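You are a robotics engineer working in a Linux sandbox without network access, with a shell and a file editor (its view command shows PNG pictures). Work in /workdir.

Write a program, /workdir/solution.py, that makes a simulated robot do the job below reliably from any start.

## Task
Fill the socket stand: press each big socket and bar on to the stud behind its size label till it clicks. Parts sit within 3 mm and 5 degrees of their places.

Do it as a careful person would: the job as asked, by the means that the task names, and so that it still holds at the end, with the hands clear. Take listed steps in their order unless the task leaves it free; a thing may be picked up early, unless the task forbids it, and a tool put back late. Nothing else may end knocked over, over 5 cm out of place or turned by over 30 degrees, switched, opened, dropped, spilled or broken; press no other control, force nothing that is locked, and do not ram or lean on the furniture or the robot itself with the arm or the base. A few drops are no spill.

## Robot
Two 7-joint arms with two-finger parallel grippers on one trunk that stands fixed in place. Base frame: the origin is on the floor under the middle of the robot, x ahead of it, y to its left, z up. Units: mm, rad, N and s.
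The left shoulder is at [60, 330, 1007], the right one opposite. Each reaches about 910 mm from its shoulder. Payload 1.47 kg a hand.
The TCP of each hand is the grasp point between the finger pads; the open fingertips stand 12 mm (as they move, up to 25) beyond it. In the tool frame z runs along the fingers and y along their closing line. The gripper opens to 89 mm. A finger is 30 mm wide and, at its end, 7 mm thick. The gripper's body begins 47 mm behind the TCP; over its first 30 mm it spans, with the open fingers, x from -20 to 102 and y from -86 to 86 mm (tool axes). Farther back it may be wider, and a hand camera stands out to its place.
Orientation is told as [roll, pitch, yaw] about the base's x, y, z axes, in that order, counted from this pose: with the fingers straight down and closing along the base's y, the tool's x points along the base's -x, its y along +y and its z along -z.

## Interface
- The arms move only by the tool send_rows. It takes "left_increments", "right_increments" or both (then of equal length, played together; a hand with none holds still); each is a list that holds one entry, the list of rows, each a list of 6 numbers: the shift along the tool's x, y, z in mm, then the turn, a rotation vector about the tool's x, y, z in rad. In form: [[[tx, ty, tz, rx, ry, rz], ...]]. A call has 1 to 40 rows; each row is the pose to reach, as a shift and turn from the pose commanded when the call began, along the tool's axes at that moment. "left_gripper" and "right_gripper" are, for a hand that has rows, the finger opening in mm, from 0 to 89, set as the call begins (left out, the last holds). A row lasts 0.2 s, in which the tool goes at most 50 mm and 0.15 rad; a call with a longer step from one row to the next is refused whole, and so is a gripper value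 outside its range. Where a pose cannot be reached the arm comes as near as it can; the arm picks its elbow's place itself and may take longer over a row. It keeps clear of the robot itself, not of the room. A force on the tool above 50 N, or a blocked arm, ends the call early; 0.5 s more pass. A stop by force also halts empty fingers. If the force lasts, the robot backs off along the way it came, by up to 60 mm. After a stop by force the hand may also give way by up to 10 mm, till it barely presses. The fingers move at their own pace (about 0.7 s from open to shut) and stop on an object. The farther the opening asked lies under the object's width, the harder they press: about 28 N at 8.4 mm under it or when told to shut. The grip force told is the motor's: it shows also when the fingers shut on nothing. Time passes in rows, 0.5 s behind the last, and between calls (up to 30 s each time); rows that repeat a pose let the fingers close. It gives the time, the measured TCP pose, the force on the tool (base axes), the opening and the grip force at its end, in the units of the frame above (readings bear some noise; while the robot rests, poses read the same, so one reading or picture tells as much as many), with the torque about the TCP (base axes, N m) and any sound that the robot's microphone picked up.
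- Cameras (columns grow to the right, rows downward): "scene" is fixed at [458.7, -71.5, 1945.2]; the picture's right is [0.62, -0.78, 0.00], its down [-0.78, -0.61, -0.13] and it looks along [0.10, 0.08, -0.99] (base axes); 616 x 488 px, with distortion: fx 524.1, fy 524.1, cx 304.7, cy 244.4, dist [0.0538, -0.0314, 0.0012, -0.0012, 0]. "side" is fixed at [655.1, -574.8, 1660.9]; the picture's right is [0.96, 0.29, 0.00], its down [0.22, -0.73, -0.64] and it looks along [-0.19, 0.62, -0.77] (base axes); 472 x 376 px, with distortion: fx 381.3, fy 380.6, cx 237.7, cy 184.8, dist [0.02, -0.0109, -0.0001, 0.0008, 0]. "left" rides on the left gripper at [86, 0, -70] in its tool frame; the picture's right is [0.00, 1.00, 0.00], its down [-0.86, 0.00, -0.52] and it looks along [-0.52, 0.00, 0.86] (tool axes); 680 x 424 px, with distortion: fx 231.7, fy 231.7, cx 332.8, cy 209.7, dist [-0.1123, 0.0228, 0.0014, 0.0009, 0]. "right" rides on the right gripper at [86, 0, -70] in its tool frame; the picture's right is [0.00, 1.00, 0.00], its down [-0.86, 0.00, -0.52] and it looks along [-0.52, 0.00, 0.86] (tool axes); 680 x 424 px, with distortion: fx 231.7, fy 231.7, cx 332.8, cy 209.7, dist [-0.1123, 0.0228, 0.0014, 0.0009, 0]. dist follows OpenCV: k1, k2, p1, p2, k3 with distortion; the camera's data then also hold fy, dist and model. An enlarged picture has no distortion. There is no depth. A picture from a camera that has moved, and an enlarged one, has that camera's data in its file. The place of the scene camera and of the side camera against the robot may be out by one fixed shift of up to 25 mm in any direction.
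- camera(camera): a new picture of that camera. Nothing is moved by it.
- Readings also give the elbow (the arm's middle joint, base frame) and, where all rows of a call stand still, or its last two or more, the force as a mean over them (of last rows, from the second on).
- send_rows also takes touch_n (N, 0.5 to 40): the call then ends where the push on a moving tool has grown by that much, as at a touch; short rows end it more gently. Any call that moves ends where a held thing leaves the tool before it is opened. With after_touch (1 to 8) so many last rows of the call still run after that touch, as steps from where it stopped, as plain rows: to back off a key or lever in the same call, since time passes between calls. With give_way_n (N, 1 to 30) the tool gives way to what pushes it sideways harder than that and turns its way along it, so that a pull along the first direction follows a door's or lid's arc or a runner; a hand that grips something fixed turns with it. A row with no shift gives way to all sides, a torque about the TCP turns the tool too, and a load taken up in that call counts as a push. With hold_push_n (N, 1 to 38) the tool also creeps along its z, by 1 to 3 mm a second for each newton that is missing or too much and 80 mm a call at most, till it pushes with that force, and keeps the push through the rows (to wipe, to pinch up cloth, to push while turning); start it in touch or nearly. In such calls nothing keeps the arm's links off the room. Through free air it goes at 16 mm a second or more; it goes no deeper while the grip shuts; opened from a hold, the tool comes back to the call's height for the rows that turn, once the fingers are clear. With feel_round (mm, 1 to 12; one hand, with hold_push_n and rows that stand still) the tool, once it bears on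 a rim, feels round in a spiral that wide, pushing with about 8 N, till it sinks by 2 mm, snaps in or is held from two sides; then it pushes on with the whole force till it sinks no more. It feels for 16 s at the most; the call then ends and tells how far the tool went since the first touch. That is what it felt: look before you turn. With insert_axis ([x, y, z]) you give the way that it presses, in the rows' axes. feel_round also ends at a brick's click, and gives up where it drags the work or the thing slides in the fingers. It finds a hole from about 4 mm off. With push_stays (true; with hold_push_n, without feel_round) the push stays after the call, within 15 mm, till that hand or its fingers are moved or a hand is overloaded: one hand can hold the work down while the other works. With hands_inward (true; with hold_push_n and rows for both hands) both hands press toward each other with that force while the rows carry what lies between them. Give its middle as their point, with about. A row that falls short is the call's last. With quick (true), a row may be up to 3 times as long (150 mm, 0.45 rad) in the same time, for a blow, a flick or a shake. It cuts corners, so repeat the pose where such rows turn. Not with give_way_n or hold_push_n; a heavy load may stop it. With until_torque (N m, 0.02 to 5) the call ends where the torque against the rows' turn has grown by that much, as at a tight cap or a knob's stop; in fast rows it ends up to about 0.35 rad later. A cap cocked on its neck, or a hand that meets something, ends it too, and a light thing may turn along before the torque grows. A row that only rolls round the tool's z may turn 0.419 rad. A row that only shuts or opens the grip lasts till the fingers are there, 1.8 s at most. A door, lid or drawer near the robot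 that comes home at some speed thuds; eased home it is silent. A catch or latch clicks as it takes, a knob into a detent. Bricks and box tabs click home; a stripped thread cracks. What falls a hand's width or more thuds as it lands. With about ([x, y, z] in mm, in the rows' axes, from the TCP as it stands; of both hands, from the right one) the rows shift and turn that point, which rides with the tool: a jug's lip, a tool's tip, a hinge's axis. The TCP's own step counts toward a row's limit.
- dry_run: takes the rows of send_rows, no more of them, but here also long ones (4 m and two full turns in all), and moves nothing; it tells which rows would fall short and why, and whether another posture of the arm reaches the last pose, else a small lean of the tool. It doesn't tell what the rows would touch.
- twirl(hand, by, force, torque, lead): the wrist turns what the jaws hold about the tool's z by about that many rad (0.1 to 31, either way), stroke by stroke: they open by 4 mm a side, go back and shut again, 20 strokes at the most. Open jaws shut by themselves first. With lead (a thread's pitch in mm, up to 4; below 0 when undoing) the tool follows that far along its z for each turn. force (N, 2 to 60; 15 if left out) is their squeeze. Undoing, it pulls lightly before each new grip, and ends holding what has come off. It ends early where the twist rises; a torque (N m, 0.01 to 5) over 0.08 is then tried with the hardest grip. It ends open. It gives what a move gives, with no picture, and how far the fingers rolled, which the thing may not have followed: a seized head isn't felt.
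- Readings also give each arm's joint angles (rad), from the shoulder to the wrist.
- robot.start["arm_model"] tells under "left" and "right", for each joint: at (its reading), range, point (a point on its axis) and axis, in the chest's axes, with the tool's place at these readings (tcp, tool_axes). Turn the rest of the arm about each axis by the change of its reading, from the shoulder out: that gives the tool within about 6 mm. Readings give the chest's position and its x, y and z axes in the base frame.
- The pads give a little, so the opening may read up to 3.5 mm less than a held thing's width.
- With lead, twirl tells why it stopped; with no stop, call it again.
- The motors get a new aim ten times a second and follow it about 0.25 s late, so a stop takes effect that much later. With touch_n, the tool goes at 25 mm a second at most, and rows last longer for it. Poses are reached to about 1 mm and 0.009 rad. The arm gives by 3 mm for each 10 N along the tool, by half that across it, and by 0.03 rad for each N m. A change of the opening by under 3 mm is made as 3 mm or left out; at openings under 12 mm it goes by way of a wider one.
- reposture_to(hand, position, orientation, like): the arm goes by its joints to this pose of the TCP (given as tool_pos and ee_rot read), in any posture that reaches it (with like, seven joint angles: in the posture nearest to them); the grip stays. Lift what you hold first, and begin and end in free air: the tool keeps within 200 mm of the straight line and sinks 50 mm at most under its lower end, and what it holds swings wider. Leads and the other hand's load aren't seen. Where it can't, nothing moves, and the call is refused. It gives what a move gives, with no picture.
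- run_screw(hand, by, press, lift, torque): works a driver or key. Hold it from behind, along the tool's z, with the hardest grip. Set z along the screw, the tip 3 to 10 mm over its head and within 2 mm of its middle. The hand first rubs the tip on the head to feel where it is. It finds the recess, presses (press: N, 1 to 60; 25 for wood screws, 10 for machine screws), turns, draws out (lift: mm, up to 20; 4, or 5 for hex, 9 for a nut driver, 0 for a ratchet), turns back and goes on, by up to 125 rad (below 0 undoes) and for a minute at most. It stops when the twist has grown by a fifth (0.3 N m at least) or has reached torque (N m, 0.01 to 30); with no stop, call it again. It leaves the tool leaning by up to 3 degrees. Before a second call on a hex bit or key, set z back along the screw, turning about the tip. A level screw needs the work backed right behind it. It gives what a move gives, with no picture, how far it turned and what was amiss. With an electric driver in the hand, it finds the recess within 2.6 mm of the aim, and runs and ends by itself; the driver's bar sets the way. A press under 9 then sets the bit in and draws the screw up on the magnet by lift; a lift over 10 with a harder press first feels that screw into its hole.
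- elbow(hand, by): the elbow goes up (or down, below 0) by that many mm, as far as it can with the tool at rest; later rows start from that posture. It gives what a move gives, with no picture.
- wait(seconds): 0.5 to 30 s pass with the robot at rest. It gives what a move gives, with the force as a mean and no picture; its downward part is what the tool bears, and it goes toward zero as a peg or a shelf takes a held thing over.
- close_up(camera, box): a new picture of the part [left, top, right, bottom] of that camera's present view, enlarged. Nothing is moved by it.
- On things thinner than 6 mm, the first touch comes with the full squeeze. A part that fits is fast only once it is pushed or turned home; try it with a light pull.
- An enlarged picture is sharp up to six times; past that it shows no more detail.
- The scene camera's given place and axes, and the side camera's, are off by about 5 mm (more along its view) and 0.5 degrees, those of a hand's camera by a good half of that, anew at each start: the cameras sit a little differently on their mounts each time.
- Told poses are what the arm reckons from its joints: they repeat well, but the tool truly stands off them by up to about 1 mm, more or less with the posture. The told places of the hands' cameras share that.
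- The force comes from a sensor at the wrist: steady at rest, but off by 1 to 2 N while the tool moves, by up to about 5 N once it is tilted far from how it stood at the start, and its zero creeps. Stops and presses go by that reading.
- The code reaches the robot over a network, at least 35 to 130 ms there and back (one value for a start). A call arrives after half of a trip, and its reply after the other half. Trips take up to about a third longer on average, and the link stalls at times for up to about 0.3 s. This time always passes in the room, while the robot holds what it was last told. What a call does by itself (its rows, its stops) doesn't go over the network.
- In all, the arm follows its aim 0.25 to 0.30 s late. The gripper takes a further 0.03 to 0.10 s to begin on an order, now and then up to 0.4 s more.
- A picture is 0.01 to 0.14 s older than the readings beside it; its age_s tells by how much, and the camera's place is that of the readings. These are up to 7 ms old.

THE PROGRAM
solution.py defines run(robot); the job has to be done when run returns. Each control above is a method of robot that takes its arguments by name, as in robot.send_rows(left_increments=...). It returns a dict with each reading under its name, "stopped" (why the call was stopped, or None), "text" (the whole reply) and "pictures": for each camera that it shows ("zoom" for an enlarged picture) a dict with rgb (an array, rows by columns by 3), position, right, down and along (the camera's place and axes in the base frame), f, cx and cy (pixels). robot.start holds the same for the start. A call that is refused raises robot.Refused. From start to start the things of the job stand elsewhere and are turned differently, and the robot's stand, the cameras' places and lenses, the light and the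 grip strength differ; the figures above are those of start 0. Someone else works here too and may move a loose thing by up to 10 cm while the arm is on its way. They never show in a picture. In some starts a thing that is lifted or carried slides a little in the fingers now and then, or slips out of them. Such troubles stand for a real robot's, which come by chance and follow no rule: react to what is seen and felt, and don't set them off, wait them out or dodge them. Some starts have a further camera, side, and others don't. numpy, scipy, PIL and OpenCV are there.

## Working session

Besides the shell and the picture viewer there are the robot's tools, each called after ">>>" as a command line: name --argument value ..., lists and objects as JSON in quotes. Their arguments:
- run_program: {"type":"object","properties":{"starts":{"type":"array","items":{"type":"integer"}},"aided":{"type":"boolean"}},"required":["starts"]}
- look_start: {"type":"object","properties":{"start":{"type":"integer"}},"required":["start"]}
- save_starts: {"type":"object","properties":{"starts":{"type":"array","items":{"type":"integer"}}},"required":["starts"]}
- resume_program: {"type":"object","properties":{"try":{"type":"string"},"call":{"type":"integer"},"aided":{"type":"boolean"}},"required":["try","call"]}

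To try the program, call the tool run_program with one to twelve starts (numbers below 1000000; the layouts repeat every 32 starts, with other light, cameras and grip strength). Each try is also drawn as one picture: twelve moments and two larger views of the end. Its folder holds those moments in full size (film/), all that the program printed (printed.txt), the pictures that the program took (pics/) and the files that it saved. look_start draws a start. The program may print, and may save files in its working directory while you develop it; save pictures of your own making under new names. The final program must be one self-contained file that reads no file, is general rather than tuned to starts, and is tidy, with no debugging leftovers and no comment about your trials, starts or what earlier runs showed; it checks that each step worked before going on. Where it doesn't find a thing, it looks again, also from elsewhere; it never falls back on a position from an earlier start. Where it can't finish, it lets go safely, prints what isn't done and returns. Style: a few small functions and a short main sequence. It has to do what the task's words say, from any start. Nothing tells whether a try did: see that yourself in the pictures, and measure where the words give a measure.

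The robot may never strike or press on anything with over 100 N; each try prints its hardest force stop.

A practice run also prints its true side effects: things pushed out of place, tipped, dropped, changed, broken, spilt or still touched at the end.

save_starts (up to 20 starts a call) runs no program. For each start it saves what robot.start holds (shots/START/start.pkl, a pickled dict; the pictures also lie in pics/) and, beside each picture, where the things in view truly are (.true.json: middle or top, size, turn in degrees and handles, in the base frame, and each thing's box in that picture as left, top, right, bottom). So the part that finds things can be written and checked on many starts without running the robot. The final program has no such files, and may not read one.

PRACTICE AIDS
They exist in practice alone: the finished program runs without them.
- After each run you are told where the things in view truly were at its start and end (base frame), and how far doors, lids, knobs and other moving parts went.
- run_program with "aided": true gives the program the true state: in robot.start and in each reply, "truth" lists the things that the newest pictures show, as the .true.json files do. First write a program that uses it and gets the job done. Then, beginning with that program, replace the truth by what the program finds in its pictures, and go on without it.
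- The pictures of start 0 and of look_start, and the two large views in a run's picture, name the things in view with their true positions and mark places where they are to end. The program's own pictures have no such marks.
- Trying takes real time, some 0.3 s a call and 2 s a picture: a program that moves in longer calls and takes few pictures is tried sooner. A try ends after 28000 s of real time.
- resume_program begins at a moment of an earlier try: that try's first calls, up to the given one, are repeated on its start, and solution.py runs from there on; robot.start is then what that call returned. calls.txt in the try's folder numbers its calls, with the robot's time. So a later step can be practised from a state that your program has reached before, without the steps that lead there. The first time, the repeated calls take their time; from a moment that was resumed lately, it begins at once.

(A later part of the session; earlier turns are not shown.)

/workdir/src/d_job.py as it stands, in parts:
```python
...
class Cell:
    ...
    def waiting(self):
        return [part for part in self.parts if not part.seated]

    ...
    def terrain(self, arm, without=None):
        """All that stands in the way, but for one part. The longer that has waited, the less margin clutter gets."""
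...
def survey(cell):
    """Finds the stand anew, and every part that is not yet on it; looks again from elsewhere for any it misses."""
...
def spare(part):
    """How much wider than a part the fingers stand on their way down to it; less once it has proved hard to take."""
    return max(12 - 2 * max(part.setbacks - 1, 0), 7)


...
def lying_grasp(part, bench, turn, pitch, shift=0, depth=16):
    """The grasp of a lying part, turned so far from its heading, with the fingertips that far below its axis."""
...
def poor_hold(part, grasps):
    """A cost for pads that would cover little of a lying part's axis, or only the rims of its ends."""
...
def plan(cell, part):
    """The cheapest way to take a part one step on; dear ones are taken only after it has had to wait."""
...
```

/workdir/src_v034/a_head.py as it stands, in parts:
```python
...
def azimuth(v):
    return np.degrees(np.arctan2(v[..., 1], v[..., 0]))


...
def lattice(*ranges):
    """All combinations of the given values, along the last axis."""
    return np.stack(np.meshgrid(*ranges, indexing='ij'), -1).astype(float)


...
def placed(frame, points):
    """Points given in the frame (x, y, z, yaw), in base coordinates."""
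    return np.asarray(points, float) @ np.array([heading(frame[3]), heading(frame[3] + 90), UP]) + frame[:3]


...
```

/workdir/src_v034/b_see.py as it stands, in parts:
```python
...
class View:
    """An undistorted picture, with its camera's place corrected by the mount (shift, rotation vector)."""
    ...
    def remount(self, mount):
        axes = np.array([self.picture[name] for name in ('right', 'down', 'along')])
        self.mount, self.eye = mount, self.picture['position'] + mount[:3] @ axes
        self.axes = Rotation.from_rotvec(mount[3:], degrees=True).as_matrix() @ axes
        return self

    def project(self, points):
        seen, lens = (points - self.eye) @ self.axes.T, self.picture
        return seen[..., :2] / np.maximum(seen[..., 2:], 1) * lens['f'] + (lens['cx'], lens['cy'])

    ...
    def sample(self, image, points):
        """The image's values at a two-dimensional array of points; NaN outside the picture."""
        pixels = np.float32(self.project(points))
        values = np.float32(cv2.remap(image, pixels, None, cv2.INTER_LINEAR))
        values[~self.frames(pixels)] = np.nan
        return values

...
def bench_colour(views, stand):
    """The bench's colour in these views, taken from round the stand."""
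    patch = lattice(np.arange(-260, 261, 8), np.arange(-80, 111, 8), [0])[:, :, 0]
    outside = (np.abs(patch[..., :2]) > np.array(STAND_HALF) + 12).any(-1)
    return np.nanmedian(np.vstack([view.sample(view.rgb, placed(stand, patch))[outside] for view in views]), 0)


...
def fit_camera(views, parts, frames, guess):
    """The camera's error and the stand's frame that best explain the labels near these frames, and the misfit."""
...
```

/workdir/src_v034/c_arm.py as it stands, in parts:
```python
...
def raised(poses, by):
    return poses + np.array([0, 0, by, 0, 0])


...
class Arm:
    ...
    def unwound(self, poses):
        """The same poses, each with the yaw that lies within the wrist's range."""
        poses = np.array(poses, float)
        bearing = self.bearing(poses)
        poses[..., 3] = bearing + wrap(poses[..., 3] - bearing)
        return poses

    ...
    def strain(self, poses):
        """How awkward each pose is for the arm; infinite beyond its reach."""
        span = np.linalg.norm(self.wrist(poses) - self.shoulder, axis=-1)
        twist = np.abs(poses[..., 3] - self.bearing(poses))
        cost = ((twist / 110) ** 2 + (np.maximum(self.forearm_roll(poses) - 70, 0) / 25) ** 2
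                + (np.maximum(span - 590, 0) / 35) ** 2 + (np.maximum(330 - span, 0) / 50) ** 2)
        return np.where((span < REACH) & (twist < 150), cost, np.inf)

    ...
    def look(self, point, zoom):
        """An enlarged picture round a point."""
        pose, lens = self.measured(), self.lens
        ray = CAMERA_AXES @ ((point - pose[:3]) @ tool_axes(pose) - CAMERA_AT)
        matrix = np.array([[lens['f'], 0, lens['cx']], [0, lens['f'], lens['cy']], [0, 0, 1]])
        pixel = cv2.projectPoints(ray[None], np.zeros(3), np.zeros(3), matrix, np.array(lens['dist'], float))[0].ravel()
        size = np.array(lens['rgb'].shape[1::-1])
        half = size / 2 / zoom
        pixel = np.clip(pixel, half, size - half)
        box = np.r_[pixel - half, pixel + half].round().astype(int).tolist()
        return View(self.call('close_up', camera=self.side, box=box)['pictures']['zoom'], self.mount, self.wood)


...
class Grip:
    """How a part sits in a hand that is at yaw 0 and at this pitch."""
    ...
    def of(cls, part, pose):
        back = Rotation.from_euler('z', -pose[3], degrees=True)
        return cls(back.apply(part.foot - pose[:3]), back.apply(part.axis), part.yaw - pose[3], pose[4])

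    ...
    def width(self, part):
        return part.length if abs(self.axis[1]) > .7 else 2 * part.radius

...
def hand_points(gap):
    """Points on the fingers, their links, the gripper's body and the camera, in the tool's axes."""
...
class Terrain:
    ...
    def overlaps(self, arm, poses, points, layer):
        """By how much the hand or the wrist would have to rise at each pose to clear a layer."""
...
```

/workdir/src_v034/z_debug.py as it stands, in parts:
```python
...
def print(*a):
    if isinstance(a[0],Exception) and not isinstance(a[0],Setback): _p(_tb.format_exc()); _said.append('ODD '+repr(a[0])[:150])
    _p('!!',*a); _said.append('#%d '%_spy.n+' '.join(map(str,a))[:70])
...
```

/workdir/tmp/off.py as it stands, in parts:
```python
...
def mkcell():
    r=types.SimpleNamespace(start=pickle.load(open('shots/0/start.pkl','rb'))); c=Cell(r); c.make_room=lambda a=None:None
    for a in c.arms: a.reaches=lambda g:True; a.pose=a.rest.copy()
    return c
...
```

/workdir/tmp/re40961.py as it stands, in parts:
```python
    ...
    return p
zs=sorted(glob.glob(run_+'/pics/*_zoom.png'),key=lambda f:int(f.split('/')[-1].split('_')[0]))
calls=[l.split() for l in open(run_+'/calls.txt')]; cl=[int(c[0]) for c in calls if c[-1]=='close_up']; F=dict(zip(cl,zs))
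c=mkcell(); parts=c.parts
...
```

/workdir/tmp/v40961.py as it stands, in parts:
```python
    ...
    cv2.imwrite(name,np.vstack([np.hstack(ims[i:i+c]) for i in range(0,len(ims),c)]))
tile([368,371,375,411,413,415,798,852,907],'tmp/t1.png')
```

>>> run_program --starts '[610310,622247,638984,655017,671115,689900]'

```text
start 610310: the program ran to its end; ended at 995 s after 593 calls; force stops 0; side effects: none; picture: runs/037_start610310/film.png
truly, at the start (base frame, mm): socket stand middle [634.0, 176.0, 916.0], turned -89.0 degrees; short ten millimetre socket middle [507.0, 377.0, 919.0], turned -99.0 degrees; short twelve millimetre socket middle [525.0, 500.0, 919.0], turned -81.0 degrees; short thirteen millimetre socket middle [634.0, -84.0, 919.0], turned -126.0 degrees; short fourteen millimetre socket middle [575.0, -103.0, 911.0], turned 159.0 degrees; short fifteen millimetre socket middle [502.0, -30.0, 919.0], turned -118.0 degrees; short seventeen millimetre socket middle [539.0, -165.0, 919.0], turned -85.0 degrees; short nineteen millimetre socket middle [513.0, 323.0, 913.0], turned -51.0 degrees; short twenty-two millimetre socket middle [601.0, 481.0, 919.0], turned -96.0 degrees; deep thirteen millimetre socket middle [751.0, -58.0, 938.0], turned -116.0 degrees; deep seventeen millimetre socket middle [689.0, 462.0, 938.0], turned -83.0 degrees; deep nineteen millimetre socket middle [542.0, 551.0, 938.0], turned -126.0 degrees; deep twenty-one millimetre socket middle [656.0, 397.0, 938.0], turned -77.0 degrees; deep twenty-four millimetre socket middle [655.0, 510.0, 938.0], turned -78.0 degrees; short half-inch bar middle [694.0, -109.0, 937.0], turned -44.0 degrees; long half-inch bar middle [702.0, -60.0, 962.0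], turned -101.0 degrees
truly, at the end (base frame, mm): socket stand middle [634.0, 176.0, 916.0], turned -89.0 degrees; short ten millimetre socket middle [604.0, 330.0, 939.0], turned -87.0 degrees; short twelve millimetre socket middle [605.0, 285.0, 939.0], turned -180.0 degrees; short thirteen millimetre socket middle [606.0, 242.0, 939.0], turned -179.0 degrees; short fourteen millimetre socket middle [607.0, 198.0, 939.0], turned 92.0 degrees; short fifteen millimetre socket middle [608.0, 153.0, 939.0], turned -88.0 degrees; short seventeen millimetre socket middle [609.0, 110.0, 939.0], turned -89.0 degrees; short nineteen millimetre socket middle [610.0, 66.0, 939.0], turned 91.0 degrees; short twenty-two millimetre socket middle [611.0, 22.0, 939.0], turned -180.0 degrees; deep thirteen millimetre socket middle [672.0, 327.0, 959.0], turned -86.0 degrees; deep seventeen millimetre socket middle [673.0, 277.0, 959.0], turned -86.0 degrees; deep nineteen millimetre socket middle [675.0, 227.0, 959.0], turned -178.0 degrees; deep twenty-one millimetre socket middle [676.0, 177.0, 959.0], turned -180.0 degrees; deep twenty-four millimetre socket middle [677.0, 127.0, 959.0], turned -179.0 degrees; short half-inch bar middle [678.0, 77.0, 958.0], turned -89.0 degrees; long half-inch bar middle [679.0, 27.0, 983.0], turned -88.0 degrees
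the left arm was stopped: out of reach
Not on their studs: none

start 622247: the program ran to its end; ended at 1101 s after 651 calls; force stops 0; side effects: none; picture: runs/037_start622247/film.png
truly, at the start (base frame, mm): socket stand middle [531.0, 126.0, 916.0], turned -93.0 degrees; short ten millimetre socket middle [544.0, 360.0, 919.0], turned -80.0 degrees; short twelve millimetre socket middle [467.0, 406.0, 919.0], turned -101.0 degrees; short thirteen millimetre socket middle [472.0, -198.0, 919.0], turned -91.0 degrees; short fourteen millimetre socket middle [545.0, -100.0, 911.0], turned 104.0 degrees; short fifteen millimetre socket middle [439.0, -113.0, 919.0], turned -91.0 degrees; short seventeen millimetre socket middle [519.0, -155.0, 919.0], turned -121.0 degrees; short nineteen millimetre socket middle [448.0, 355.0, 919.0], turned -120.0 degrees; short twenty-two millimetre socket middle [511.0, 404.0, 919.0], turned -89.0 degrees; deep thirteen millimetre socket middle [717.0, -64.0, 938.0], turned -107.0 degrees; deep seventeen millimetre socket middle [617.0, 410.0, 912.0], turned -179.0 degrees; deep nineteen millimetre socket middle [535.0, 472.0, 938.0], turned -111.0 degrees; deep twenty-one millimetre socket middle [618.0, 355.0, 938.0], turned -102.0 degrees; deep twenty-four millimetre socket middle [651.0, 492.0, 938.0], turned -58.0 degrees; short half-inch bar middle [640.0, -181.0, 910.0], turned -27.0 degrees; long half-inch bar middle [659.0, -78.0, 962.0], turned -97.0 degrees
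truly, at the end (base frame, mm): socket stand middle [531.0, 126.0, 916.0], turned -93.0 degrees; short ten millimetre socket middle [514.0, 281.0, 939.0], turned -2.0 degrees; short twelve millimetre socket middle [511.0, 237.0, 939.0], turned 176.0 degrees; short thirteen millimetre socket middle [509.0, 193.0, 939.0], turned -93.0 degrees; short fourteen millimetre socket middle [506.0, 149.0, 939.0], turned -93.0 degrees; short fifteen millimetre socket middle [503.0, 105.0, 939.0], turned -93.0 degrees; short seventeen millimetre socket middle [501.0, 61.0, 939.0], turned -93.0 degrees; short nineteen millimetre socket middle [498.0, 18.0, 939.0], turned -93.0 degrees; short twenty-two millimetre socket middle [496.0, -27.0, 940.0], turned 177.0 degrees; deep thirteen millimetre socket middle [580.0, 273.0, 959.0], turned -3.0 degrees; deep seventeen millimetre socket middle [578.0, 223.0, 959.0], turned 85.0 degrees; deep nineteen millimetre socket middle [575.0, 173.0, 959.0], turned 178.0 degrees; deep twenty-one millimetre socket middle [572.0, 123.0, 959.0], turned 178.0 degrees; deep twenty-four millimetre socket middle [570.0, 73.0, 959.0], turned -95.0 degrees; short half-inch bar middle [567.0, 23.0, 958.0], turned -95.0 degrees; long half-inch bar middle [564.0, -26.0, 983.0], turned -92.0 degrees
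the left arm was stopped: stopped in row 11 (left hand): the held thing left the tool; the commanded pose is now the measured one
Not on their studs: none

start 638984: the program ran to its end; ended at 2021 s after 1216 calls; force stops 0; side effects: none; picture: runs/037_start638984/film.png
truly, at the start (base frame, mm): socket stand middle [497.0, 23.0, 916.0], turned -82.0 degrees; short ten millimetre socket middle [531.0, 263.0, 919.0], turned -92.0 degrees; short twelve millimetre socket middle [456.0, 317.0, 911.0], turned 94.0 degrees; short thirteen millimetre socket middle [439.0, -268.0, 919.0], turned -117.0 degrees; short fourteen millimetre socket middle [500.0, -207.0, 919.0], turned -113.0 degrees; short fifteen millimetre socket middle [416.0, -207.0, 919.0], turned -97.0 degrees; short seventeen millimetre socket middle [530.0, -270.0, 919.0], turned -101.0 degrees; short nineteen millimetre socket middle [384.0, 287.0, 919.0], turned -102.0 degrees; short twenty-two millimetre socket middle [504.0, 314.0, 915.0], turned -105.0 degrees; deep thirteen millimetre socket middle [578.0, -212.0, 938.0], turned -92.0 degrees; deep seventeen millimetre socket middle [567.0, 305.0, 938.0], turned -78.0 degrees; deep nineteen millimetre socket middle [427.0, 422.0, 913.0], turned 34.0 degrees; deep twenty-one millimetre socket middle [588.0, 254.0, 938.0], turned -71.0 degrees; deep twenty-four millimetre socket middle [568.0, 365.0, 938.0], turned -70.0 degrees; short half-inch bar middle [546.0, -328.0, 910.0], turned 167.0 degrees; long half-inch bar middle [646.0, -139.0, 962.0], turned -98.0 degrees
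truly, at the end (base frame, mm): socket stand middle [497.0, 23.0, 916.0], turned -82.0 degrees; short ten millimetre socket middle [450.0, 172.0, 939.0], turned -82.0 degrees; short twelve millimetre socket middle [456.0, 128.0, 939.0], turned 97.0 degrees; short thirteen millimetre socket middle [462.0, 85.0, 939.0], turned -84.0 degrees; short fourteen millimetre socket middle [469.0, 41.0, 939.0], turned -80.0 degrees; short fifteen millimetre socket middle [498.0, -26.0, 926.0], turned -164.0 degrees; short seventeen millimetre socket middle [481.0, -46.0, 939.0], turned 8.0 degrees; short nineteen millimetre socket middle [487.0, -90.0, 939.0], turned -170.0 degrees; short twenty-two millimetre socket middle [493.0, -133.0, 939.0], turned 8.0 degrees; deep thirteen millimetre socket middle [518.0, 177.0, 959.0], turned -83.0 degrees; deep seventeen millimetre socket middle [525.0, 128.0, 959.0], turned -81.0 degrees; deep nineteen millimetre socket middle [532.0, 79.0, 959.0], turned -81.0 degrees; deep twenty-one millimetre socket middle [539.0, 29.0, 959.0], turned -83.0 degrees; deep twenty-four millimetre socket middle [546.0, -21.0, 959.0], turned -170.0 degrees; short half-inch bar middle [553.0, -70.0, 958.0], turned 8.0 degrees; long half-inch bar middle [560.0, -120.0, 983.0], turned -81.0 degrees
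the right arm was stopped: stopped in row 6 (right hand): the held thing left the tool; the commanded pose is now the measured one
the left arm was stopped: stopped in row 5 (left hand): the held thing left the tool; the commanded pose is now the measured one
the left arm was stopped: stopped in row 7 (left hand): the held thing left the tool; the commanded pose is now the measured one
Not on their studs: ['15']

start 655017: the program ran to its end; ended at 934 s after 552 calls; force stops 0; side effects: none; picture: runs/037_start655017/film.png
truly, at the start (base frame, mm): socket stand middle [630.0, 66.0, 916.0], turned -85.0 degrees; short ten millimetre socket middle [492.0, 252.0, 911.0], turned -21.0 degrees; short twelve millimetre socket middle [525.0, 363.0, 919.0], turned -99.0 degrees; short thirteen millimetre socket middle [512.0, -267.0, 919.0], turned -120.0 degrees; short fourteen millimetre socket middle [506.0, -63.0, 919.0], turned -87.0 degrees; short fifteen millimetre socket middle [504.0, -173.0, 919.0], turned -117.0 degrees; short seventeen millimetre socket middle [568.0, -210.0, 912.0], turned 0.0 degrees; short nineteen millimetre socket middle [493.0, 307.0, 919.0], turned -116.0 degrees; short twenty-two millimetre socket middle [595.0, 370.0, 919.0], turned -91.0 degrees; deep thirteen millimetre socket middle [703.0, -167.0, 938.0], turned -122.0 degrees; deep seventeen millimetre socket middle [651.0, 347.0, 938.0], turned -65.0 degrees; deep nineteen millimetre socket middle [615.0, 463.0, 938.0], turned -89.0 degrees; deep twenty-one millimetre socket middle [674.0, 293.0, 938.0], turned -80.0 degrees; deep twenty-four millimetre socket middle [520.0, 429.0, 938.0], turned -117.0 degrees; short half-inch bar middle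 [624.0, -278.0, 910.0], turned -28.0 degrees; long half-inch bar middle [722.0, -243.0, 962.0], turned -76.0 degrees
truly, at the end (base frame, mm): socket stand middle [630.0, 66.0, 916.0], turned -85.0 degrees; short ten millimetre socket middle [591.0, 218.0, 939.0], turned 6.0 degrees; short twelve millimetre socket middle [594.0, 174.0, 939.0], turned -83.0 degrees; short thirteen millimetre socket middle [598.0, 130.0, 939.0], turned -87.0 degrees; short fourteen millimetre socket middle [602.0, 86.0, 939.0], turned -86.0 degrees; short fifteen millimetre socket middle [606.0, 42.0, 939.0], turned -84.0 degrees; short seventeen millimetre socket middle [609.0, -2.0, 939.0], turned 5.0 degrees; short nineteen millimetre socket middle [613.0, -45.0, 939.0], turned -175.0 degrees; short twenty-two millimetre socket middle [617.0, -89.0, 939.0], turned -176.0 degrees; deep thirteen millimetre socket middle [659.0, 219.0, 959.0], turned -85.0 degrees; deep seventeen millimetre socket middle [663.0, 169.0, 959.0], turned -84.0 degrees; deep nineteen millimetre socket middle [667.0, 120.0, 959.0], turned -175.0 degrees; deep twenty-one millimetre socket middle [671.0, 70.0, 958.0], turned -86.0 degrees; deep twenty-four millimetre socket middle [676.0, 20.0, 959.0], turned -174.0 degrees; short half-inch bar middle [680.0, -30.0, 958.0], turned 6.0 degrees; long half-inch bar middle [684.0, -80.0, 983.0], turned -84.0 degrees
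Not on their studs: none

start 671115: the program ran to its end; ended at 999 s after 588 calls; force stops 0; side effects: none; picture: runs/037_start671115/film.png
truly, at the start (base frame, mm): socket stand middle [605.0, 13.0, 916.0], turned -94.0 degrees; short ten millimetre socket middle [694.0, 253.0, 919.0], turned -95.0 degrees; short twelve millimetre socket middle [502.0, 343.0, 919.0], turned -129.0 degrees; short thirteen millimetre socket middle [493.0, -204.0, 919.0], turned -72.0 degrees; short fourteen millimetre socket middle [526.0, -250.0, 919.0], turned -96.0 degrees; short fifteen millimetre socket middle [580.0, -256.0, 919.0], turned -133.0 degrees; short seventeen millimetre socket middle [665.0, -215.0, 919.0], turned -116.0 degrees; short nineteen millimetre socket middle [522.0, 256.0, 913.0], turned -159.0 degrees; short twenty-two millimetre socket middle [588.0, 312.0, 919.0], turned -105.0 degrees; deep thirteen millimetre socket middle [739.0, -126.0, 938.0], turned -87.0 degrees; deep seventeen millimetre socket middle [683.0, 343.0, 938.0], turned -52.0 degrees; deep nineteen millimetre socket middle [498.0, 406.0, 938.0], turned -119.0 degrees; deep twenty-one millimetre socket middle [637.0, 238.0, 938.0], turned -85.0 degrees; deep twenty-four millimetre socket middle [627.0, 387.0, 938.0], turned -66.0 degrees; short half-inch bar middle [692.0, -349.0, 937.0], turned -111.0 degrees; long half-inch bar middle [748.0, -185.0, 962.0], turned -56.0 degrees
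truly, at the end (base frame, mm): socket stand middle [605.0, 13.0, 916.0], turned -94.0 degrees; short ten millimetre socket middle [591.0, 168.0, 939.0], turned 177.0 degrees; short twelve millimetre socket middle [587.0, 124.0, 939.0], turned 86.0 degrees; short thirteen millimetre socket middle [584.0, 81.0, 939.0], turned -3.0 degrees; short fourteen millimetre socket middle [581.0, 37.0, 939.0], turned -6.0 degrees; short fifteen millimetre socket middle [578.0, -7.0, 939.0], turned -96.0 degrees; short seventeen millimetre socket middle [575.0, -51.0, 939.0], turned -4.0 degrees; short nineteen millimetre socket middle [571.0, -95.0, 939.0], turned -3.0 degrees; short twenty-two millimetre socket middle [568.0, -139.0, 939.0], turned 174.0 degrees; deep thirteen millimetre socket middle [658.0, 159.0, 959.0], turned -4.0 degrees; deep seventeen millimetre socket middle [655.0, 109.0, 959.0], turned -95.0 degrees; deep nineteen millimetre socket middle [651.0, 60.0, 959.0], turned 174.0 degrees; deep twenty-one millimetre socket middle [647.0, 10.0, 959.0], turned -95.0 degrees; deep twenty-four millimetre socket middle [644.0, -40.0, 959.0], turned 177.0 degrees; short half-inch bar middle [640.0, -90.0, 958.0], turned -5.0 degrees; long half-inch bar middle [636.0, -140.0, 983.0], turned -94.0 degrees
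19 is gone
Not on their studs: none

start 689900: the program ran to its end; ended at 1476 s after 885 calls; force stops 0; side effects: none; picture: runs/037_start689900/film.png
truly, at the start (base frame, mm): socket stand middle [633.0, 70.0, 916.0], turned -90.0 degrees; short ten millimetre socket middle [626.0, 294.0, 911.0], turned 70.0 degrees; short twelve millimetre socket middle [534.0, 377.0, 919.0], turned -100.0 degrees; short thirteen millimetre socket middle [628.0, -269.0, 919.0], turned -87.0 degrees; short fourteen millimetre socket middle [647.0, -142.0, 911.0], turned -175.0 degrees; short fifteen millimetre socket middle [535.0, -124.0, 919.0], turned -94.0 degrees; short seventeen millimetre socket middle [633.0, -200.0, 919.0], turned -143.0 degrees; short nineteen millimetre socket middle [556.0, 309.0, 913.0], turned 38.0 degrees; short twenty-two millimetre socket middle [654.0, 355.0, 919.0], turned -77.0 degrees; deep thirteen millimetre socket middle [807.0, -129.0, 938.0], turned -67.0 degrees; deep seventeen millimetre socket middle [682.0, 302.0, 938.0], turned -54.0 degrees; deep nineteen millimetre socket middle [643.0, 420.0, 938.0], turned -116.0 degrees; deep twenty-one millimetre socket middle [754.0, 328.0, 938.0], turned -71.0 degrees; deep twenty-four millimetre socket middle [739.0, 412.0, 938.0], turned -81.0 degrees; short half-inch bar middle [735.0, -206.0, 937.0], turned -89.0 degrees; long half-inch bar middle [681.0, -230.0, 962.0], turned -106.0 degrees
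truly, at the end (base frame, mm): socket stand middle [633.0, 70.0, 916.0], turned -90.0 degrees; short ten millimetre socket middle [607.0, 224.0, 939.0], turned 0.0 degrees; short twelve millimetre socket middle [607.0, 180.0, 939.0], turned 180.0 degrees; short thirteen millimetre socket middle [607.0, 136.0, 939.0], turned -2.0 degrees; short fourteen millimetre socket middle [607.0, 92.0, 939.0], turned -1.0 degrees; short fifteen millimetre socket middle [607.0, 48.0, 939.0], turned -89.0 degrees; short seventeen millimetre socket middle [607.0, 4.0, 939.0], turned -90.0 degrees; short nineteen millimetre socket middle [607.0, -40.0, 939.0], turned 2.0 degrees; short twenty-two millimetre socket middle [607.0, -84.0, 939.0], turned 179.0 degrees; deep thirteen millimetre socket middle [675.0, 220.0, 959.0], turned 2.0 degrees; deep seventeen millimetre socket middle [675.0, 170.0, 959.0], turned -91.0 degrees; deep nineteen millimetre socket middle [675.0, 120.0, 958.0], turned 178.0 degrees; deep twenty-one millimetre socket middle [675.0, 70.0, 959.0], turned 180.0 degrees; deep twenty-four millimetre socket middle [675.0, 20.0, 959.0], turned -178.0 degrees; short half-inch bar middle [675.0, -30.0, 958.0], turned -90.0 degrees; long half-inch bar middle [675.0, -80.0, 983.0], turned -89.0 degrees
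the left arm was stopped: stopped in row 14 (left hand): the held thing left the tool; the commanded pose is now the measured one
the right arm was stopped: stopped in row 18 (right hand): the held thing left the tool; the commanded pose is now the measured one
the left arm was stopped: stopped in row 7 (left hand): the held thing left the tool; the commanded pose is now the measured one
the left arm was stopped: stopped in row 5 (left hand): the held thing left the tool; the commanded pose is now the measured one
bar 125 has slid in the fingers
Not on their studs: none
```

```bash
cd /workdir && cat > tmp/rp.py <<'E'
import sys,json,glob,pickle; sys.path.insert(0,'tmp'); from off import *
def load(f):
    p=json.load(open(f.replace('.png','.json'))); p['rgb']=cv2.imread(f)[...,::-1].copy()
    for k in('position','right','down','along'): p[k]=np.array(p[k])
    return p
def pics(run_):
    zs=sorted(glob.glob(run_+'/pics/*_zoom.png'),key=lambda f:int(f.split('/')[-1].split('_')[0]))
    cl=[int(c[0]) for c in map(str.split,open(run_+'/calls.txt')) if c[-1]=='close_up']; return dict(zip(cl,zs))
def calib(c,F,near):
    zs=list(F.values())
    for a,arm in enumerate(c.arms):
        views=[View(load(f)) for f in zs[4*a:4*a+4]]; arm.wood=bench_colour(views,near); views=[View(v.picture,np.zeros(6),arm.wood) for v in views]
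        x=np.r_[np.zeros(6),near]
        for r in range(4): x,m=fit_camera(views,c.parts,[x[6:]]*4,x)
        arm.mount,arm.stand=x[:6],x[6:]
    c.bench=np.mean([a.stand[2] for a in c.arms])
def sweeps(F):
    ns=list(F); z=[json.load(open(F[n].replace('.png','.json')))['position'][2] for n in ns]; out=[]; cur=[]
    for n,h in zip(ns,z):
        if abs(h-1240)<5: cur.append(n)
        else: 
            if len(cur)>=18: out+=[cur[i:i+18] for i in range(0,len(cur)-17,18)]
            cur=[]
    if len(cur)>=18: out+=[cur[i:i+18] for i in range(0,len(cur)-17,18)]
    return out
E
python3 - <<'E'
import sys; sys.path.insert(0,'tmp'); from rp import *
F=pics('runs/037_start638984'); S=sweeps(F); print([(s[0],s[-1]) for s in S])
print([n for n in F if not any(n in s for s in S)])
T=np.array([498,-26,926.]); ims=[]
for s in S[:6]:
    row=[]
    for k in (0,6,15):
        v=View(load(F[s[k]])); u=np.int32(v.project(T)); im=cv2.getRectSubPix(v.rgb,(240,130),tuple(map(float,u))); row.append(cv2.resize(im,None,fx=2,fy=2,interpolation=cv2.INTER_CUBIC)[...,::-1].copy()); cv2.putText(row[-1],str(s[k]),(5,25),0,.9,(0,0,255),2)
    ims.append(np.hstack(row))
cv2.imwrite('tmp/t1.png',np.vstack(ims[:4]))
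E
```

```text
[(29, 68), (158, 199), (465, 508), (760, 802), (807, 852), (857, 903), (907, 945), (950, 990), (995, 1034), (1039, 1078), (1082, 1120)]
[9, 11, 13, 16, 20, 22, 24, 26, 70, 73, 77, 79, 94, 97, 101, 104, 118, 121, 125, 128, 142, 145, 149, 152, 204, 207, 211, 214, 230, 233, 237, 240, 288, 291, 300, 303, 317, 320, 324, 327, 341, 348, 361, 364, 375, 378, 382, 385, 400, 403, 407, 410, 427, 430, 434, 437, 451, 454, 458, 511, 515, 519, 527, 529, 531, 534, 536, 538, 540, 543, 547, 551, 553, 555, 557, 559, 561, 563, 565, 568, 570, 575, 586, 589, 593, 596, 615, 627, 651, 655, 659, 664, 682, 685, 689, 691, 708, 711, 715, 718, 734, 737, 741, 743, 1125, 1127, 1129, 1133, 1136, 1139, 1141, 1144, 1147, 1153, 1155, 1157, 1159, 1161, 1163, 1165, 1167, 1170, 1175, 1177, 1179, 1181, 1183, 1185, 1187, 1189, 1192, 1196, 1198, 1200, 1202, 1204, 1206, 1208, 1210, 1213]
```

View /workdir/tmp/t1.png

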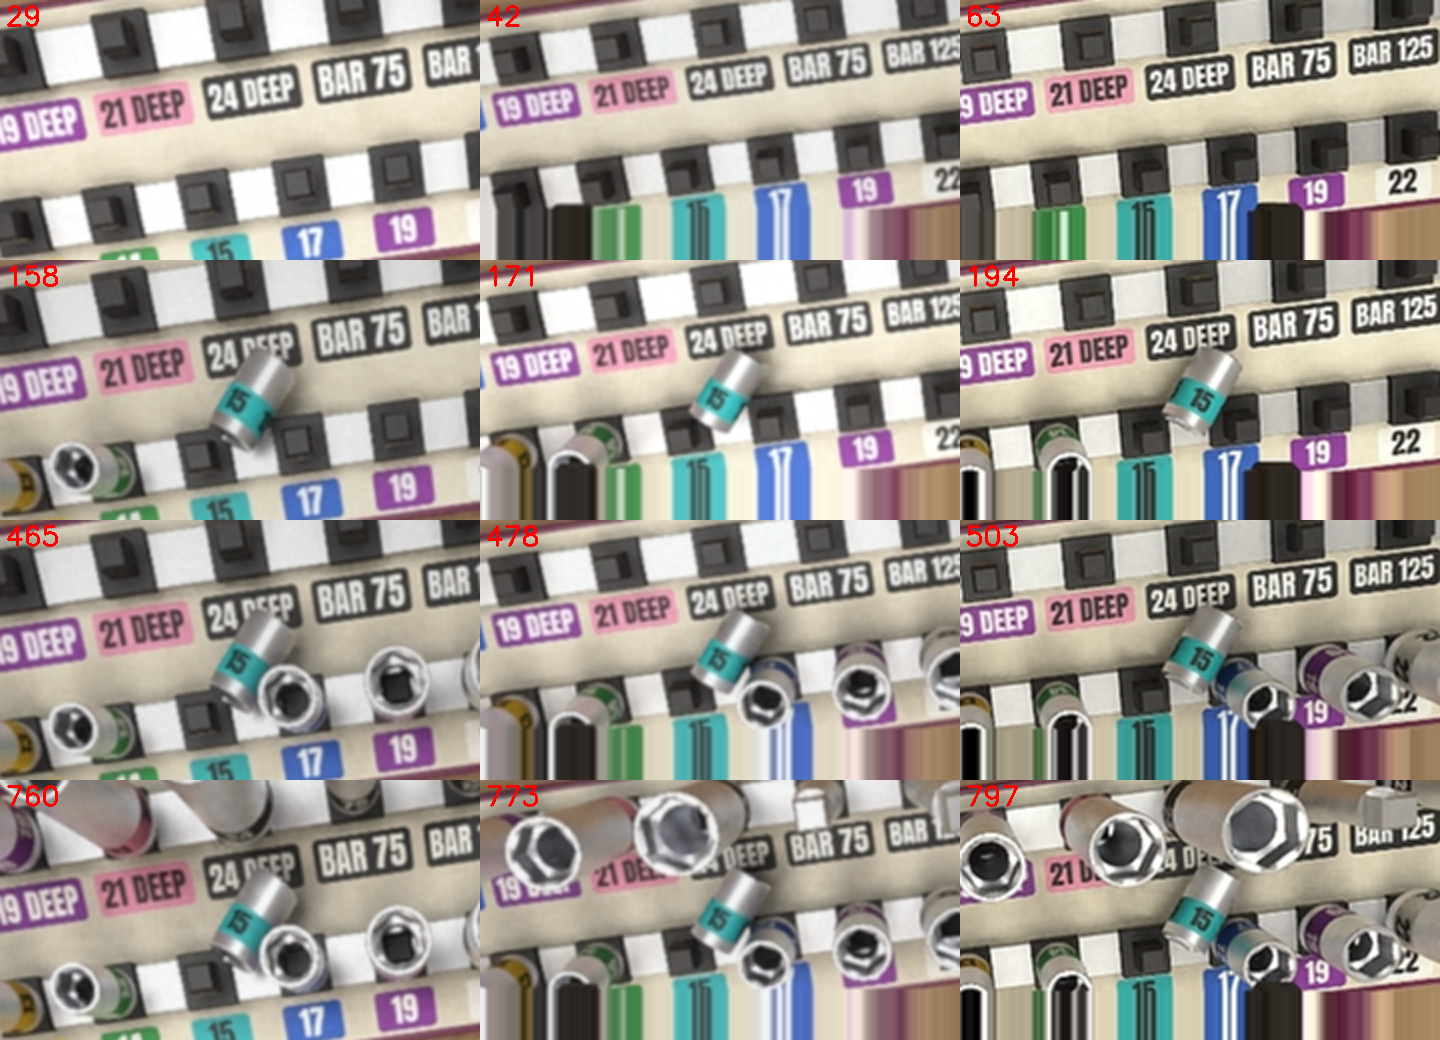

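```bash
cd /workdir && cat > tmp/re638.py <<'E'
import sys; sys.path.insert(0,'tmp'); from rp import *
import off
F=pics('runs/037_start638984'); S=sweeps(F); c=mkcell(); calib(c,F,np.array([497,23,900,-82.]))
def do(s):
    it=iter([s[:9],s[9:]]*2)
    off.sweep=lambda cell,arm,shift:[View(load(F[n]),arm.mount,arm.wood) for n in next(it)]
    off.survey(c)
do(S[0])
for p in c.parts: p.seated=p.name in('13','14','19')
print([ (p.name,p.foot) for p in c.parts])
for p in c.parts: p.seated=p.name in('13','14','10')
do(S[1]); 
for p in c.waiting(): print(p.name,p.foot,p.axis,p.astray)
p=c.parts[4]; print('centre',p.foot+19*p.axis,azimuth(p.axis))
pickle.dump(dict(stands=[a.stand for a in c.arms],clutter=c.clutter,room=c.room,peril=c.peril,parts=[(p.foot,p.axis,p.seated,p.astray) for p in c.parts],bench=c.bench),open('tmp/s638.pkl','wb'))
while p.setbacks<12:
    try: w=plan(c,p); print(p.setbacks,w.arm.side,w.grasp,w.cost,w.goal); break
    except Blocked: print('B'); p.setbacks+=1; p.waited+=1
E
python3 tmp/re638.py; sed -n 196,212p runs/037_start638984/calls.txt
```

```text
[('10', array([529.8, 263.4, 898.9])), ('12', array([456.6, 299. , 909.9])), ('13', array([ 440.1, -269. ,  898.9])), ('14', array([ 500.1, -207.9,  898.9])), ('15', array([ 415.8, -206.4,  898.9])), ('17', array([ 531.2, -271.1,  898.9])), ('19', array([382.5, 288.3, 898.9])), ('22', array([508. , 332.1, 913.9])), ('13 deep', array([ 578.6, -213.1,  898.9])), ('17 deep', array([566.3, 305.6, 898.9])), ('19 deep', array([424.3, 462. , 911.9])), ('21 deep', array([587.4, 254.7, 898.9])), ('24 deep', array([567. , 365.8, 898.9])), ('bar 75', array([ 583.6, -337.4,  911.7])), ('bar 125', array([ 646.8, -139.5,  898.9]))]
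12 [456.6 298.6 909.9] [-0.1  1.   0. ] False
15 [481.8 -17.1 930.2] [ 0.8 -0.4 -0.3] True
17 [ 531.  -271.4  898.9] [0. 0. 1.] False
19 [382.6 288.1 898.9] [0. 0. 1.] False
22 [508.2 331.9 913.9] [-0.3 -1.   0. ] False
13 deep [ 578.5 -213.2  898.9] [0. 0. 1.] False
17 deep [566.1 305.4 898.9] [0. 0. 1.] False
19 deep [424.4 461.9 911.9] [ 0. -1.  0.] False
21 deep [587.1 254.9 898.9] [0. 0. 1.] False
24 deep [566.8 365.5 898.9] [0. 0. 1.] False
bar 75 [ 583.5 -337.4  911.7] [-1.   0.2 -0.1] False
bar 125 [ 646.2 -139.   898.9] [0. 0. 1.] False
centre [497.7 -25.6 924.3] -28.199632954888173
B
B
B
B
B
B
B
B
B
B
B
B
196 311.0 s close_up
197 313.0 s send_rows
198 314.1 s elbow
199 314.2 s close_up
200 337.1 s send_rows
201 339.2 s send_rows
202 340.3 s elbow
203 342.6 s send_rows
204 342.6 s close_up
205 344.2 s dry_run
206 347.2 s send_rows
207 347.3 s close_up
208 348.6 s send_rows
209 351.3 s send_rows
210 352.7 s send_rows
211 352.8 s close_up
212 359.1 s send_rows
```

```bash
cd /workdir && cat > tmp/pl638.py <<'E'
import sys,pickle; sys.path.insert(0,'tmp'); from off import *
d=pickle.load(open('tmp/s638.pkl','rb')); c=mkcell(); c.bench=d['bench']
for a,s in zip(c.arms,d['stands']): a.stand=s
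c.clutter,c.room,c.peril=d['clutter'],d['room'],d['peril']
for p,(f,a,s,y) in zip(c.parts,d['parts']): p.foot,p.axis,p.seated,p.astray=f,a,s,y
p=c.parts[4]; p.setbacks=4
print(c.bench,[a.stand for a in c.arms])
for arm in c.arms:
    T=c.terrain(arm,p)
    for turn in (0,90,180,270):
        play=9 if turn%180 else p.length/2.2-5
        for name,options in (('now',lattice(range(-30,61,15),np.linspace(-play,play,7),(16,8,5)).reshape(-1,3)),('dense',lattice(range(-60,61,10),np.linspace(-play-10,play+10,21),(16,12,10,8,6,5,4,3,2)).reshape(-1,3))):
            g=arm.unwound([lying_grasp(p,c.bench,turn,*o) for o in options])
            pts=hand_points(Grip.of(p,g[0]).width(p)+spare(p)); ov=T.overlaps(arm,g,pts,T.layers[:1])[0]
            ph=poor_hold(p,g); st=np.maximum(arm.strain(g),arm.strain(raised(g,45))); ok=np.isfinite(ph+st)
            k=np.argsort(np.where(ok,ov,99))[:3]
            print(arm.side,turn,name,ok.sum(),' | '.join('%s ov %.1f ph %.1f st %.1f'%(options[i],ov[i],ph[i],st[i]) for i in k if ok[i]))
E
python3 tmp/pl638.py; cat tmp/rescue_plan.py | head -50; cat tmp/list_strays.py | head -30
```

```text
898.9252152620124 [array([497.4,  23.9, 898.2, -82. ]), array([498.9,  21.5, 899.6, -82. ])]
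left 0 now 92 [30.  0.  5.] ov 9.2 ph 5.0 st 0.0 | [  0.  -12.3   5. ] ov 9.5 ph 2.5 st 0.0 | [15.  -8.2  8. ] ov 9.9 ph 3.5 st 0.0
left 0 dense 971 [20. 20.  3.] ov 4.1 ph 5.0 st 0.0 | [30. 20.  3.] ov 4.1 ph 5.0 st 0.0 | [30.  22.3  3. ] ov 4.8 ph 4.5 st 0.0
left 90 now 132 [45.  3.  5.] ov 1.0 ph 6.4 st 0.9 | [45.  0.  5.] ov 1.0 ph 9.6 st 0.9 | [45.  6.  5.] ov 1.0 ph 3.2 st 0.9
left 90 dense 1901 [ 20.  -13.3   2. ] ov -4.6 ph 7.8 st 0.9 | [ 20.  -17.1   2. ] ov -4.6 ph 9.7 st 0.9 | [ 20.  -15.2   2. ] ov -4.6 ph 8.7 st 0.9
left 180 now 0 
left 180 dense 0 
left 270 now 132 [-30.   9.   5.] ov 1.1 ph 7.6 st 0.5 | [-30.   6.   5.] ov 1.1 ph 5.3 st 0.5 | [-30.   3.   5.] ov 3.1 ph 3.1 st 0.5
left 270 dense 1901 [-20.   13.3   2. ] ov -4.6 ph 7.8 st 0.5 | [-20.   15.2   2. ] ov -4.6 ph 8.7 st 0.5 | [-20.   17.1   2. ] ov -4.6 ph 9.7 st 0.5
right 0 now 101 [30.  -4.1  8. ] ov 7.5 ph 4.5 st 0.3 | [15.  -4.1  5. ] ov 8.1 ph 4.5 st 0.3 | [45.   4.1  5. ] ov 8.7 ph 5.0 st 0.3
right 0 dense 1146 [-40. -20.  10.] ov 0.7 ph 5.0 st 0.3 | [10. 20.  2.] ov 3.1 ph 5.0 st 0.3 | [ 0. 20.  2.] ov 3.1 ph 3.5 st 0.3
right 90 now 131 [45.  0.  5.] ov 1.0 ph 9.6 st 0.8 | [45.  3.  5.] ov 1.0 ph 6.4 st 0.7 | [30. -9.  5.] ov 1.1 ph 7.6 st 0.1
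right 90 dense 1571 [ 20.  -13.3   2. ] ov -4.6 ph 7.8 st 0.1 | [ 20.  -17.1   2. ] ov -4.6 ph 9.7 st 0.1 | [ 20.  -15.2   2. ] ov -4.6 ph 8.7 st 0.1
right 180 now 92 [-30.    4.1   8. ] ov 7.5 ph 4.5 st 1.1 | [-15.    4.1   5. ] ov 8.1 ph 4.5 st 1.1 | [-30.   0.   5.] ov 9.2 ph 5.0 st 1.1
right 180 dense 1146 [40. 20. 10.] ov 0.7 ph 5.0 st 1.1 | [-10. -20.   2.] ov 3.1 ph 5.0 st 1.2 | [  0. -20.   2.] ov 3.1 ph 3.5 st 1.2
right 270 now 0 
right 270 dense 0 
import sys; sys.path.insert(0,'tmp'); from glob3 import *
for i in map(int,sys.argv[1:]):
    k,c,views=case(i); res=pickle.load(open('tmp/cs/%02d.res'%i,'rb'))
    for p,(f,a,x) in zip(c.parts,res): p.foot,p.axis,p.astray=f,a,x
    p=[p for p in c.parts if p.name==k['name']][0]
    if p.foot is None: continue
    off.map_bench(c,views)
    for n in range(8):
        p.setbacks=p.waited=n
        try: w=plan(c,p)
        except Blocked: continue
        g=Grip.of(p,w.grasp); print(i,k['case'],'waits',n,w.arm.side,w.step,'turn %d'%wrap(w.grasp[3]-azimuth(p.axis)).round(),'pitch',w.grasp[4],'centre',g.foot+g.axis*p.length/2,'cost %.0f'%w.cost,'->',w.goal); break
    else: print(i,k['case'],'BLOCKED')
import sys; sys.path.insert(0,'tmp'); from lg import *
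rows=[]
for e in entries(sys.argv[1],'survey'):
    if 'stands' not in e or 'stand' not in e['truth']: continue
    st=e['stands'][0]
    for p,seated in zip(socket_set(),e['seated']):
        t=e['truth'].get(p.name)
        if seated or not t: continue
        rel=(np.array(t['centre'])-st[:3])@np.array([heading(st[3]),heading(st[3]+90),UP]).T
        if rel[2]>-50 and ((abs(rel[:2])<np.array(STAND_HALF)+8).all() or 8<t['tilt']<84 or t['tilt']>96):
            rows.append((e['run'],e['n'],p.name,rel.round(),t['tilt'],len(e['views']),sum(e['seated'])))
last=set()
for r in rows:
    k=(r[0],r[2],tuple((r[3]/4).round()))
    if k not in last: print(*r)
    last.add(k)
```

```bash
cd /workdir && cat tmp/lg.py; ls tmp/cs | wc -l; cat tmp/exp_drop.py; sed -n 1,40p tmp/cases.py; grep -h "ASTRAY \[" runs/0[23]*/dbg.txt | cut -c1-150 | head -60
```

```text
import sys; sys.path.insert(0,'tmp'); from off import *
import glob
def entries(pattern,*kinds):
    for r in sorted(glob.glob('runs/'+pattern)):
        try: log=pickle.load(open(r+'/log.pkl','rb'))
        except FileNotFoundError: continue
        for e in log:
            if e['kind'] in kinds: e['run']=r[5:]; yield e
def view(e): return View(unpack(e['view']),e['view']['mount'],e['view'].get('wood',WOOD))
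def montage(ims,cols,w=560,h=350):
    ims=[cv2.resize(np.ascontiguousarray(i),(w,h),interpolation=cv2.INTER_AREA) for i in ims]
    while len(ims)%cols: ims.append(ims[0]*0)
    cv2.imwrite('tmp/m.png',np.vstack([np.hstack(ims[i:i+cols]) for i in range(0,len(ims),cols)]))
def shown(e):
    im=unpack(e['view'])['rgb'][...,::-1].copy(); cv2.putText(im,'%s #%d %s'%(e['run'],e['n'],e['part']),(4,18),0,.6,(0,255,255),2); return im
PARTS={p.name:p for p in socket_set()}
74

_rng=None; _dropped={}
_carry=carry
def carry(cell,arm,part,grip,goal):
    global _rng
    if _rng is None: _rng=np.random.default_rng(int(abs(arm.stand[0])*100)); _dropped['at']=int(_rng.integers(2)); _dropped['n']=0
    if _sys._getframe(1).f_code.co_name=='seat' and part.name not in _dropped:
        _dropped[part.name]=False; _dropped['n']+=1
        if _dropped['n']%2==_dropped['at']:
            route=steps(cell.terrain(arm,part).low_route(arm,arm.pose,goal,grip.points(part)),5,3)
            over=np.flatnonzero(on_stand(cell,route[:,:3])); at=over[_rng.integers(len(over))]
            arm.go(route[:at+1][::-4][::-1],stride=22); _p('   DROP',part.name,route[at]); arm.move(route[at],gap=arm.opening()+4); _dropped[part.name]=True
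            raise Setback('dropped '+part.name)
    _carry(cell,arm,part,grip,goal)
import sys; sys.path.insert(0,'tmp'); from stray import *
CASES='013_start7:255:19,015_start2:536:21 deep,018_start13:334:22,018_start14:211:14,018_start14:326:22,018_start14:530:19,018_start14:642:19 deep,018_start14:795:bar 75,018_start15:382:22,018_start15:586:22,018_start16:170:14,018_start16:283:22,018_start16:648:17 deep,019_start11:618:13 deep,019_start2:907:bar 125,020_start12:535:14,020_start12:897:bar 75,020_start2:711:bar 75'.split(',')
if __name__=='__main__':
    out=[]
    for run in sorted({c.split(':')[0] for c in CASES}):
        es=[e for e in entries(run,'survey')]
        for c in CASES:
            r,n,name=c.split(':')
            if r==run:
                e=[e for e in es if e['n']==int(n)][0]
                out.append(dict(case=c,name=name,e=e,first=es[0]))
    pickle.dump(out,open('tmp/cases.pkl','wb'))
== 12 #152 t=222 ASTRAY [573.7 128.7 930.4] [  0.   0. 100.] err [-0.3 -0.3 -0.6] yaw -42.0 tilt 3
== 14 #249 t=387 ASTRAY [546.6  26.7 921.9] [-48.3 -87.6  -0.2] err [ 0.4  0.  -0.1] yaw 17.0 tilt 90
== 14 #304 t=485 ASTRAY [547.6  33.6 921.3] [-43.5 -90.   -3.3] err [-0.7  0.5 -1.3] yaw 13.0 tilt 90
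== 14 #356 t=580 ASTRAY [546.3  41.8 921.6] [-24.7 -96.9  -2.2] err [-0.4  0.4 -0.8] yaw 1.0 tilt 90
== 22 #685 t=1120 ASTRAY [ 566.1 -139.3  925.5] [  0.   0. 100.] err [ 0.1 -4.3 -3.5] yaw 44.5 tilt 5
== 17 deep #912 t=1479 ASTRAY [674.  128.1 909.9] [82.1 -3.  57. ] err [-0.4 -0.1 -1.1] yaw -23.0 tilt 53
== 22 #289 t=433 ASTRAY [ 415.1 -133.   910.1] [  0.   0. 100.] err [ 0.1 -0.  10.1] yaw 20.5 tilt 180
== 22 #342 t=522 ASTRAY [437.4 -80.8 911.2] [  0.   0. 100.] err [-0.6 -0.8 11.2] yaw 21.5 tilt 180
== 22 #455 t=704 ASTRAY [ 680.8 -197.2  907.3] [  0.   0. 100.] err [-1.2  1.8  7.3] yaw -13.5 tilt 180
== 22 #561 t=882 ASTRAY [ 680.9 -201.   910.5] [  0.   0. 100.] err [-0.1 -1.  10.5] yaw -4.5 tilt 180
== 22 #766 t=1222 ASTRAY [ 680.  -198.5  907.1] [  0.   0. 100.] err [-1.   1.5  7.1] yaw 11.5 tilt 180
== 22 #835 t=1329 ASTRAY [ 670.3 -252.4  910.5] [-42.1  62.3  65.9] err [ 1.3 -0.5  4. ] yaw 0.5 tilt 180
== 13 deep #952 t=1528 ASTRAY [587.9 160.  930.8] [  0.   0. 100.] err [-1.1 -1.   1.3] yaw -8.5 tilt 4
== 10 #133 t=193 ASTRAY [551.1 120.8 911.1] [  0.   0. 100.] err [-0.9  1.8  0.1] yaw -0.5 tilt 0
== 14 #230 t=360 ASTRAY [618.3 -79.9 922.6] [-95.6 -27.3 -10.7] err [ 1.2  0.9 -1.4] yaw 40.5 tilt 90
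== 13 #434 t=701 ASTRAY [537.2  15.9 910.7] [  0.   0. 100.] err [-0.8  0.9 -0.3] yaw 14.5 tilt 0
== 13 deep #693 t=1147 ASTRAY [660.4 111.  922.8] [ 98.5  -1.4 -17.3] err [-0.7  1.4 -0.9] yaw 7.0 tilt 101
== 14 #334 t=501 ASTRAY [591.4  13.  929.5] [  1.1 -97.   24.1] err [-0.3  3.5 -2. ] yaw 41.5 tilt 52
== 19 deep #1229 t=1882 ASTRAY [575.3 125.5 911.3] [  0.   0. 100.] err [-1.7  0.5  0.8] yaw 29.0 tilt 0
== 13 #241 t=355 ASTRAY [473.3 118.5 909.5] [  0.   0. 100.] err [ 0.3  1.5 -1.5] yaw 21.0 tilt 0
== 17 #338 t=520 ASTRAY [488.1 -22.5 922.3] [-74.7 -66.4  -3.2] err [ 0.9  0.9 -1.3] yaw 8.5 tilt 90
== 17 #654 t=1040 ASTRAY [473.  -76.  909.4] [  0.   0. 100.] err [ 1.   1.  -1.6] yaw 33.5 tilt 0
== 17 deep #851 t=1353 ASTRAY [531.7 234.7 910.3] [  0.   0. 100.] err [-0.3  1.7 -0.2] yaw -11.5 tilt 0
== 13 deep #983 t=1571 ASTRAY [460.8 186.1 910. ] [  0.   0. 100.] err [-0.2  1.1 -0.5] yaw -10.0 tilt 0
== 24 deep #1115 t=1802 ASTRAY [566.7  26.4 934.5] [-63.5  77.3  -1.4] err [ 0.3  1.2 -1. ] yaw 12.0 tilt 90
== 24 deep #1115 t=1802 ASTRAY [566.7  26.4 934.5] [-63.5  77.3  -1.4] err [ 0.3  1.2 -1. ] yaw 12.0 tilt 90
== 24 deep #1115 t=1802 ASTRAY [566.7  26.4 934.5] [-63.5  77.3  -1.4] err [ 0.3  1.2 -1. ] yaw 12.0 tilt 90
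== 24 deep #1169 t=1894 ASTRAY [564.5  25.5 934.3] [-67.2  74.    1.5] err [ 0.6  1.  -1.1] yaw 9.0 tilt 90
== 24 deep #1230 t=1996 ASTRAY [564.4  25.3 934.6] [-66.8  74.4   0.4] err [ 0.6  1.  -1.2] yaw 9.0 tilt 90
== 24 deep #1282 t=2088 ASTRAY [564.3  25.4 934. ] [-66.7  74.5   1.4] err [ 0.6  1.1 -1.4] yaw 9.0 tilt 90
== 24 deep #1334 t=2180 ASTRAY [564.4  25.5 934.4] [-67.1  74.1   1.8] err [ 0.5  1.  -0.9] yaw 9.0 tilt 90
== 13 #155 t=229 ASTRAY [519.2  88.6 929.9] [  0.   0. 100.] err [ 0.2  0.6 -0.1] yaw -31.0 tilt 8
== 12 #485 t=753 ASTRAY [534.5 210.1 910.4] [  0.   0. 100.] err [ 0.5  0.1 -0.6] yaw -43.0 tilt 0
== 19 #654 t=1008 ASTRAY [ 450.  -132.6  901. ] [ 5.  76.4 64.3] err [ 1.  -1.  -5.8] yaw -3.0 tilt 180
== bar 75 #1706 t=2583 ASTRAY [567.4 -27.9 913.5] [ 15.4 -94.5 -29. ] err [-23.9   8.7 -56.4] yaw -3.0 tilt 0
== 17 #476 t=718 ASTRAY [544.9 -97.5 912.9] [  0.   0. 100.] err [-0.1  0.5  1.9] yaw -33.5 tilt 0
== 19 #267 t=426 ASTRAY [645.3  89.9 909. ] [  0.   0. 100.] err [ 1.3  0.9 -2. ] yaw 39.0 tilt 0
== 19 #267 t=426 ASTRAY [645.3  89.9 909. ] [  0.   0. 100.] err [ 1.3  0.9 -2. ] yaw 39.0 tilt 0
== 19 #322 t=528 ASTRAY [645.6  91.2 908.3] [  0.   0. 100.] err [ 0.6  0.2 -2.7] yaw 38.0 tilt 0
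```

```bash
cd /workdir && cat > tmp/geo.py <<'E'
import sys; sys.path.insert(0,'tmp'); from rp import *
F=pics('runs/037_start638984'); c=mkcell(); calib(c,F,np.array([497,23,900,-82.])); zs=list(F.values())
rows=[]
for z in (14,16,18,20):
    row=[]
    for a,k in ((0,0),(0,3),(1,4),(1,7)):
        arm=c.arms[a]; v=View(load(zs[k]),arm.mount,arm.wood)
        g=placed(arm.stand,lattice(np.arange(-50,50,.28),np.arange(-50,0,.28),[z])[:,:,0]); im=np.nan_to_num(v.sample(v.rgb,g)).astype(np.uint8).transpose(1,0,2)[::-1,:,::-1].copy()
        for y in (-26.7-13,-26.7-10,-26.7,-26.7+10,-26.7+13): cv2.line(im,(0,int(-y/.28)),(im.shape[1],int(-y/.28)),(0,0,255),1)
        cv2.putText(im,str(z),(3,15),0,.5,(0,0,255),1); row.append(im)
    rows.append(np.hstack(row))
cv2.imwrite('tmp/t1.png',np.vstack(rows))
E
python3 tmp/geo.py
```

```text
(no output)
```

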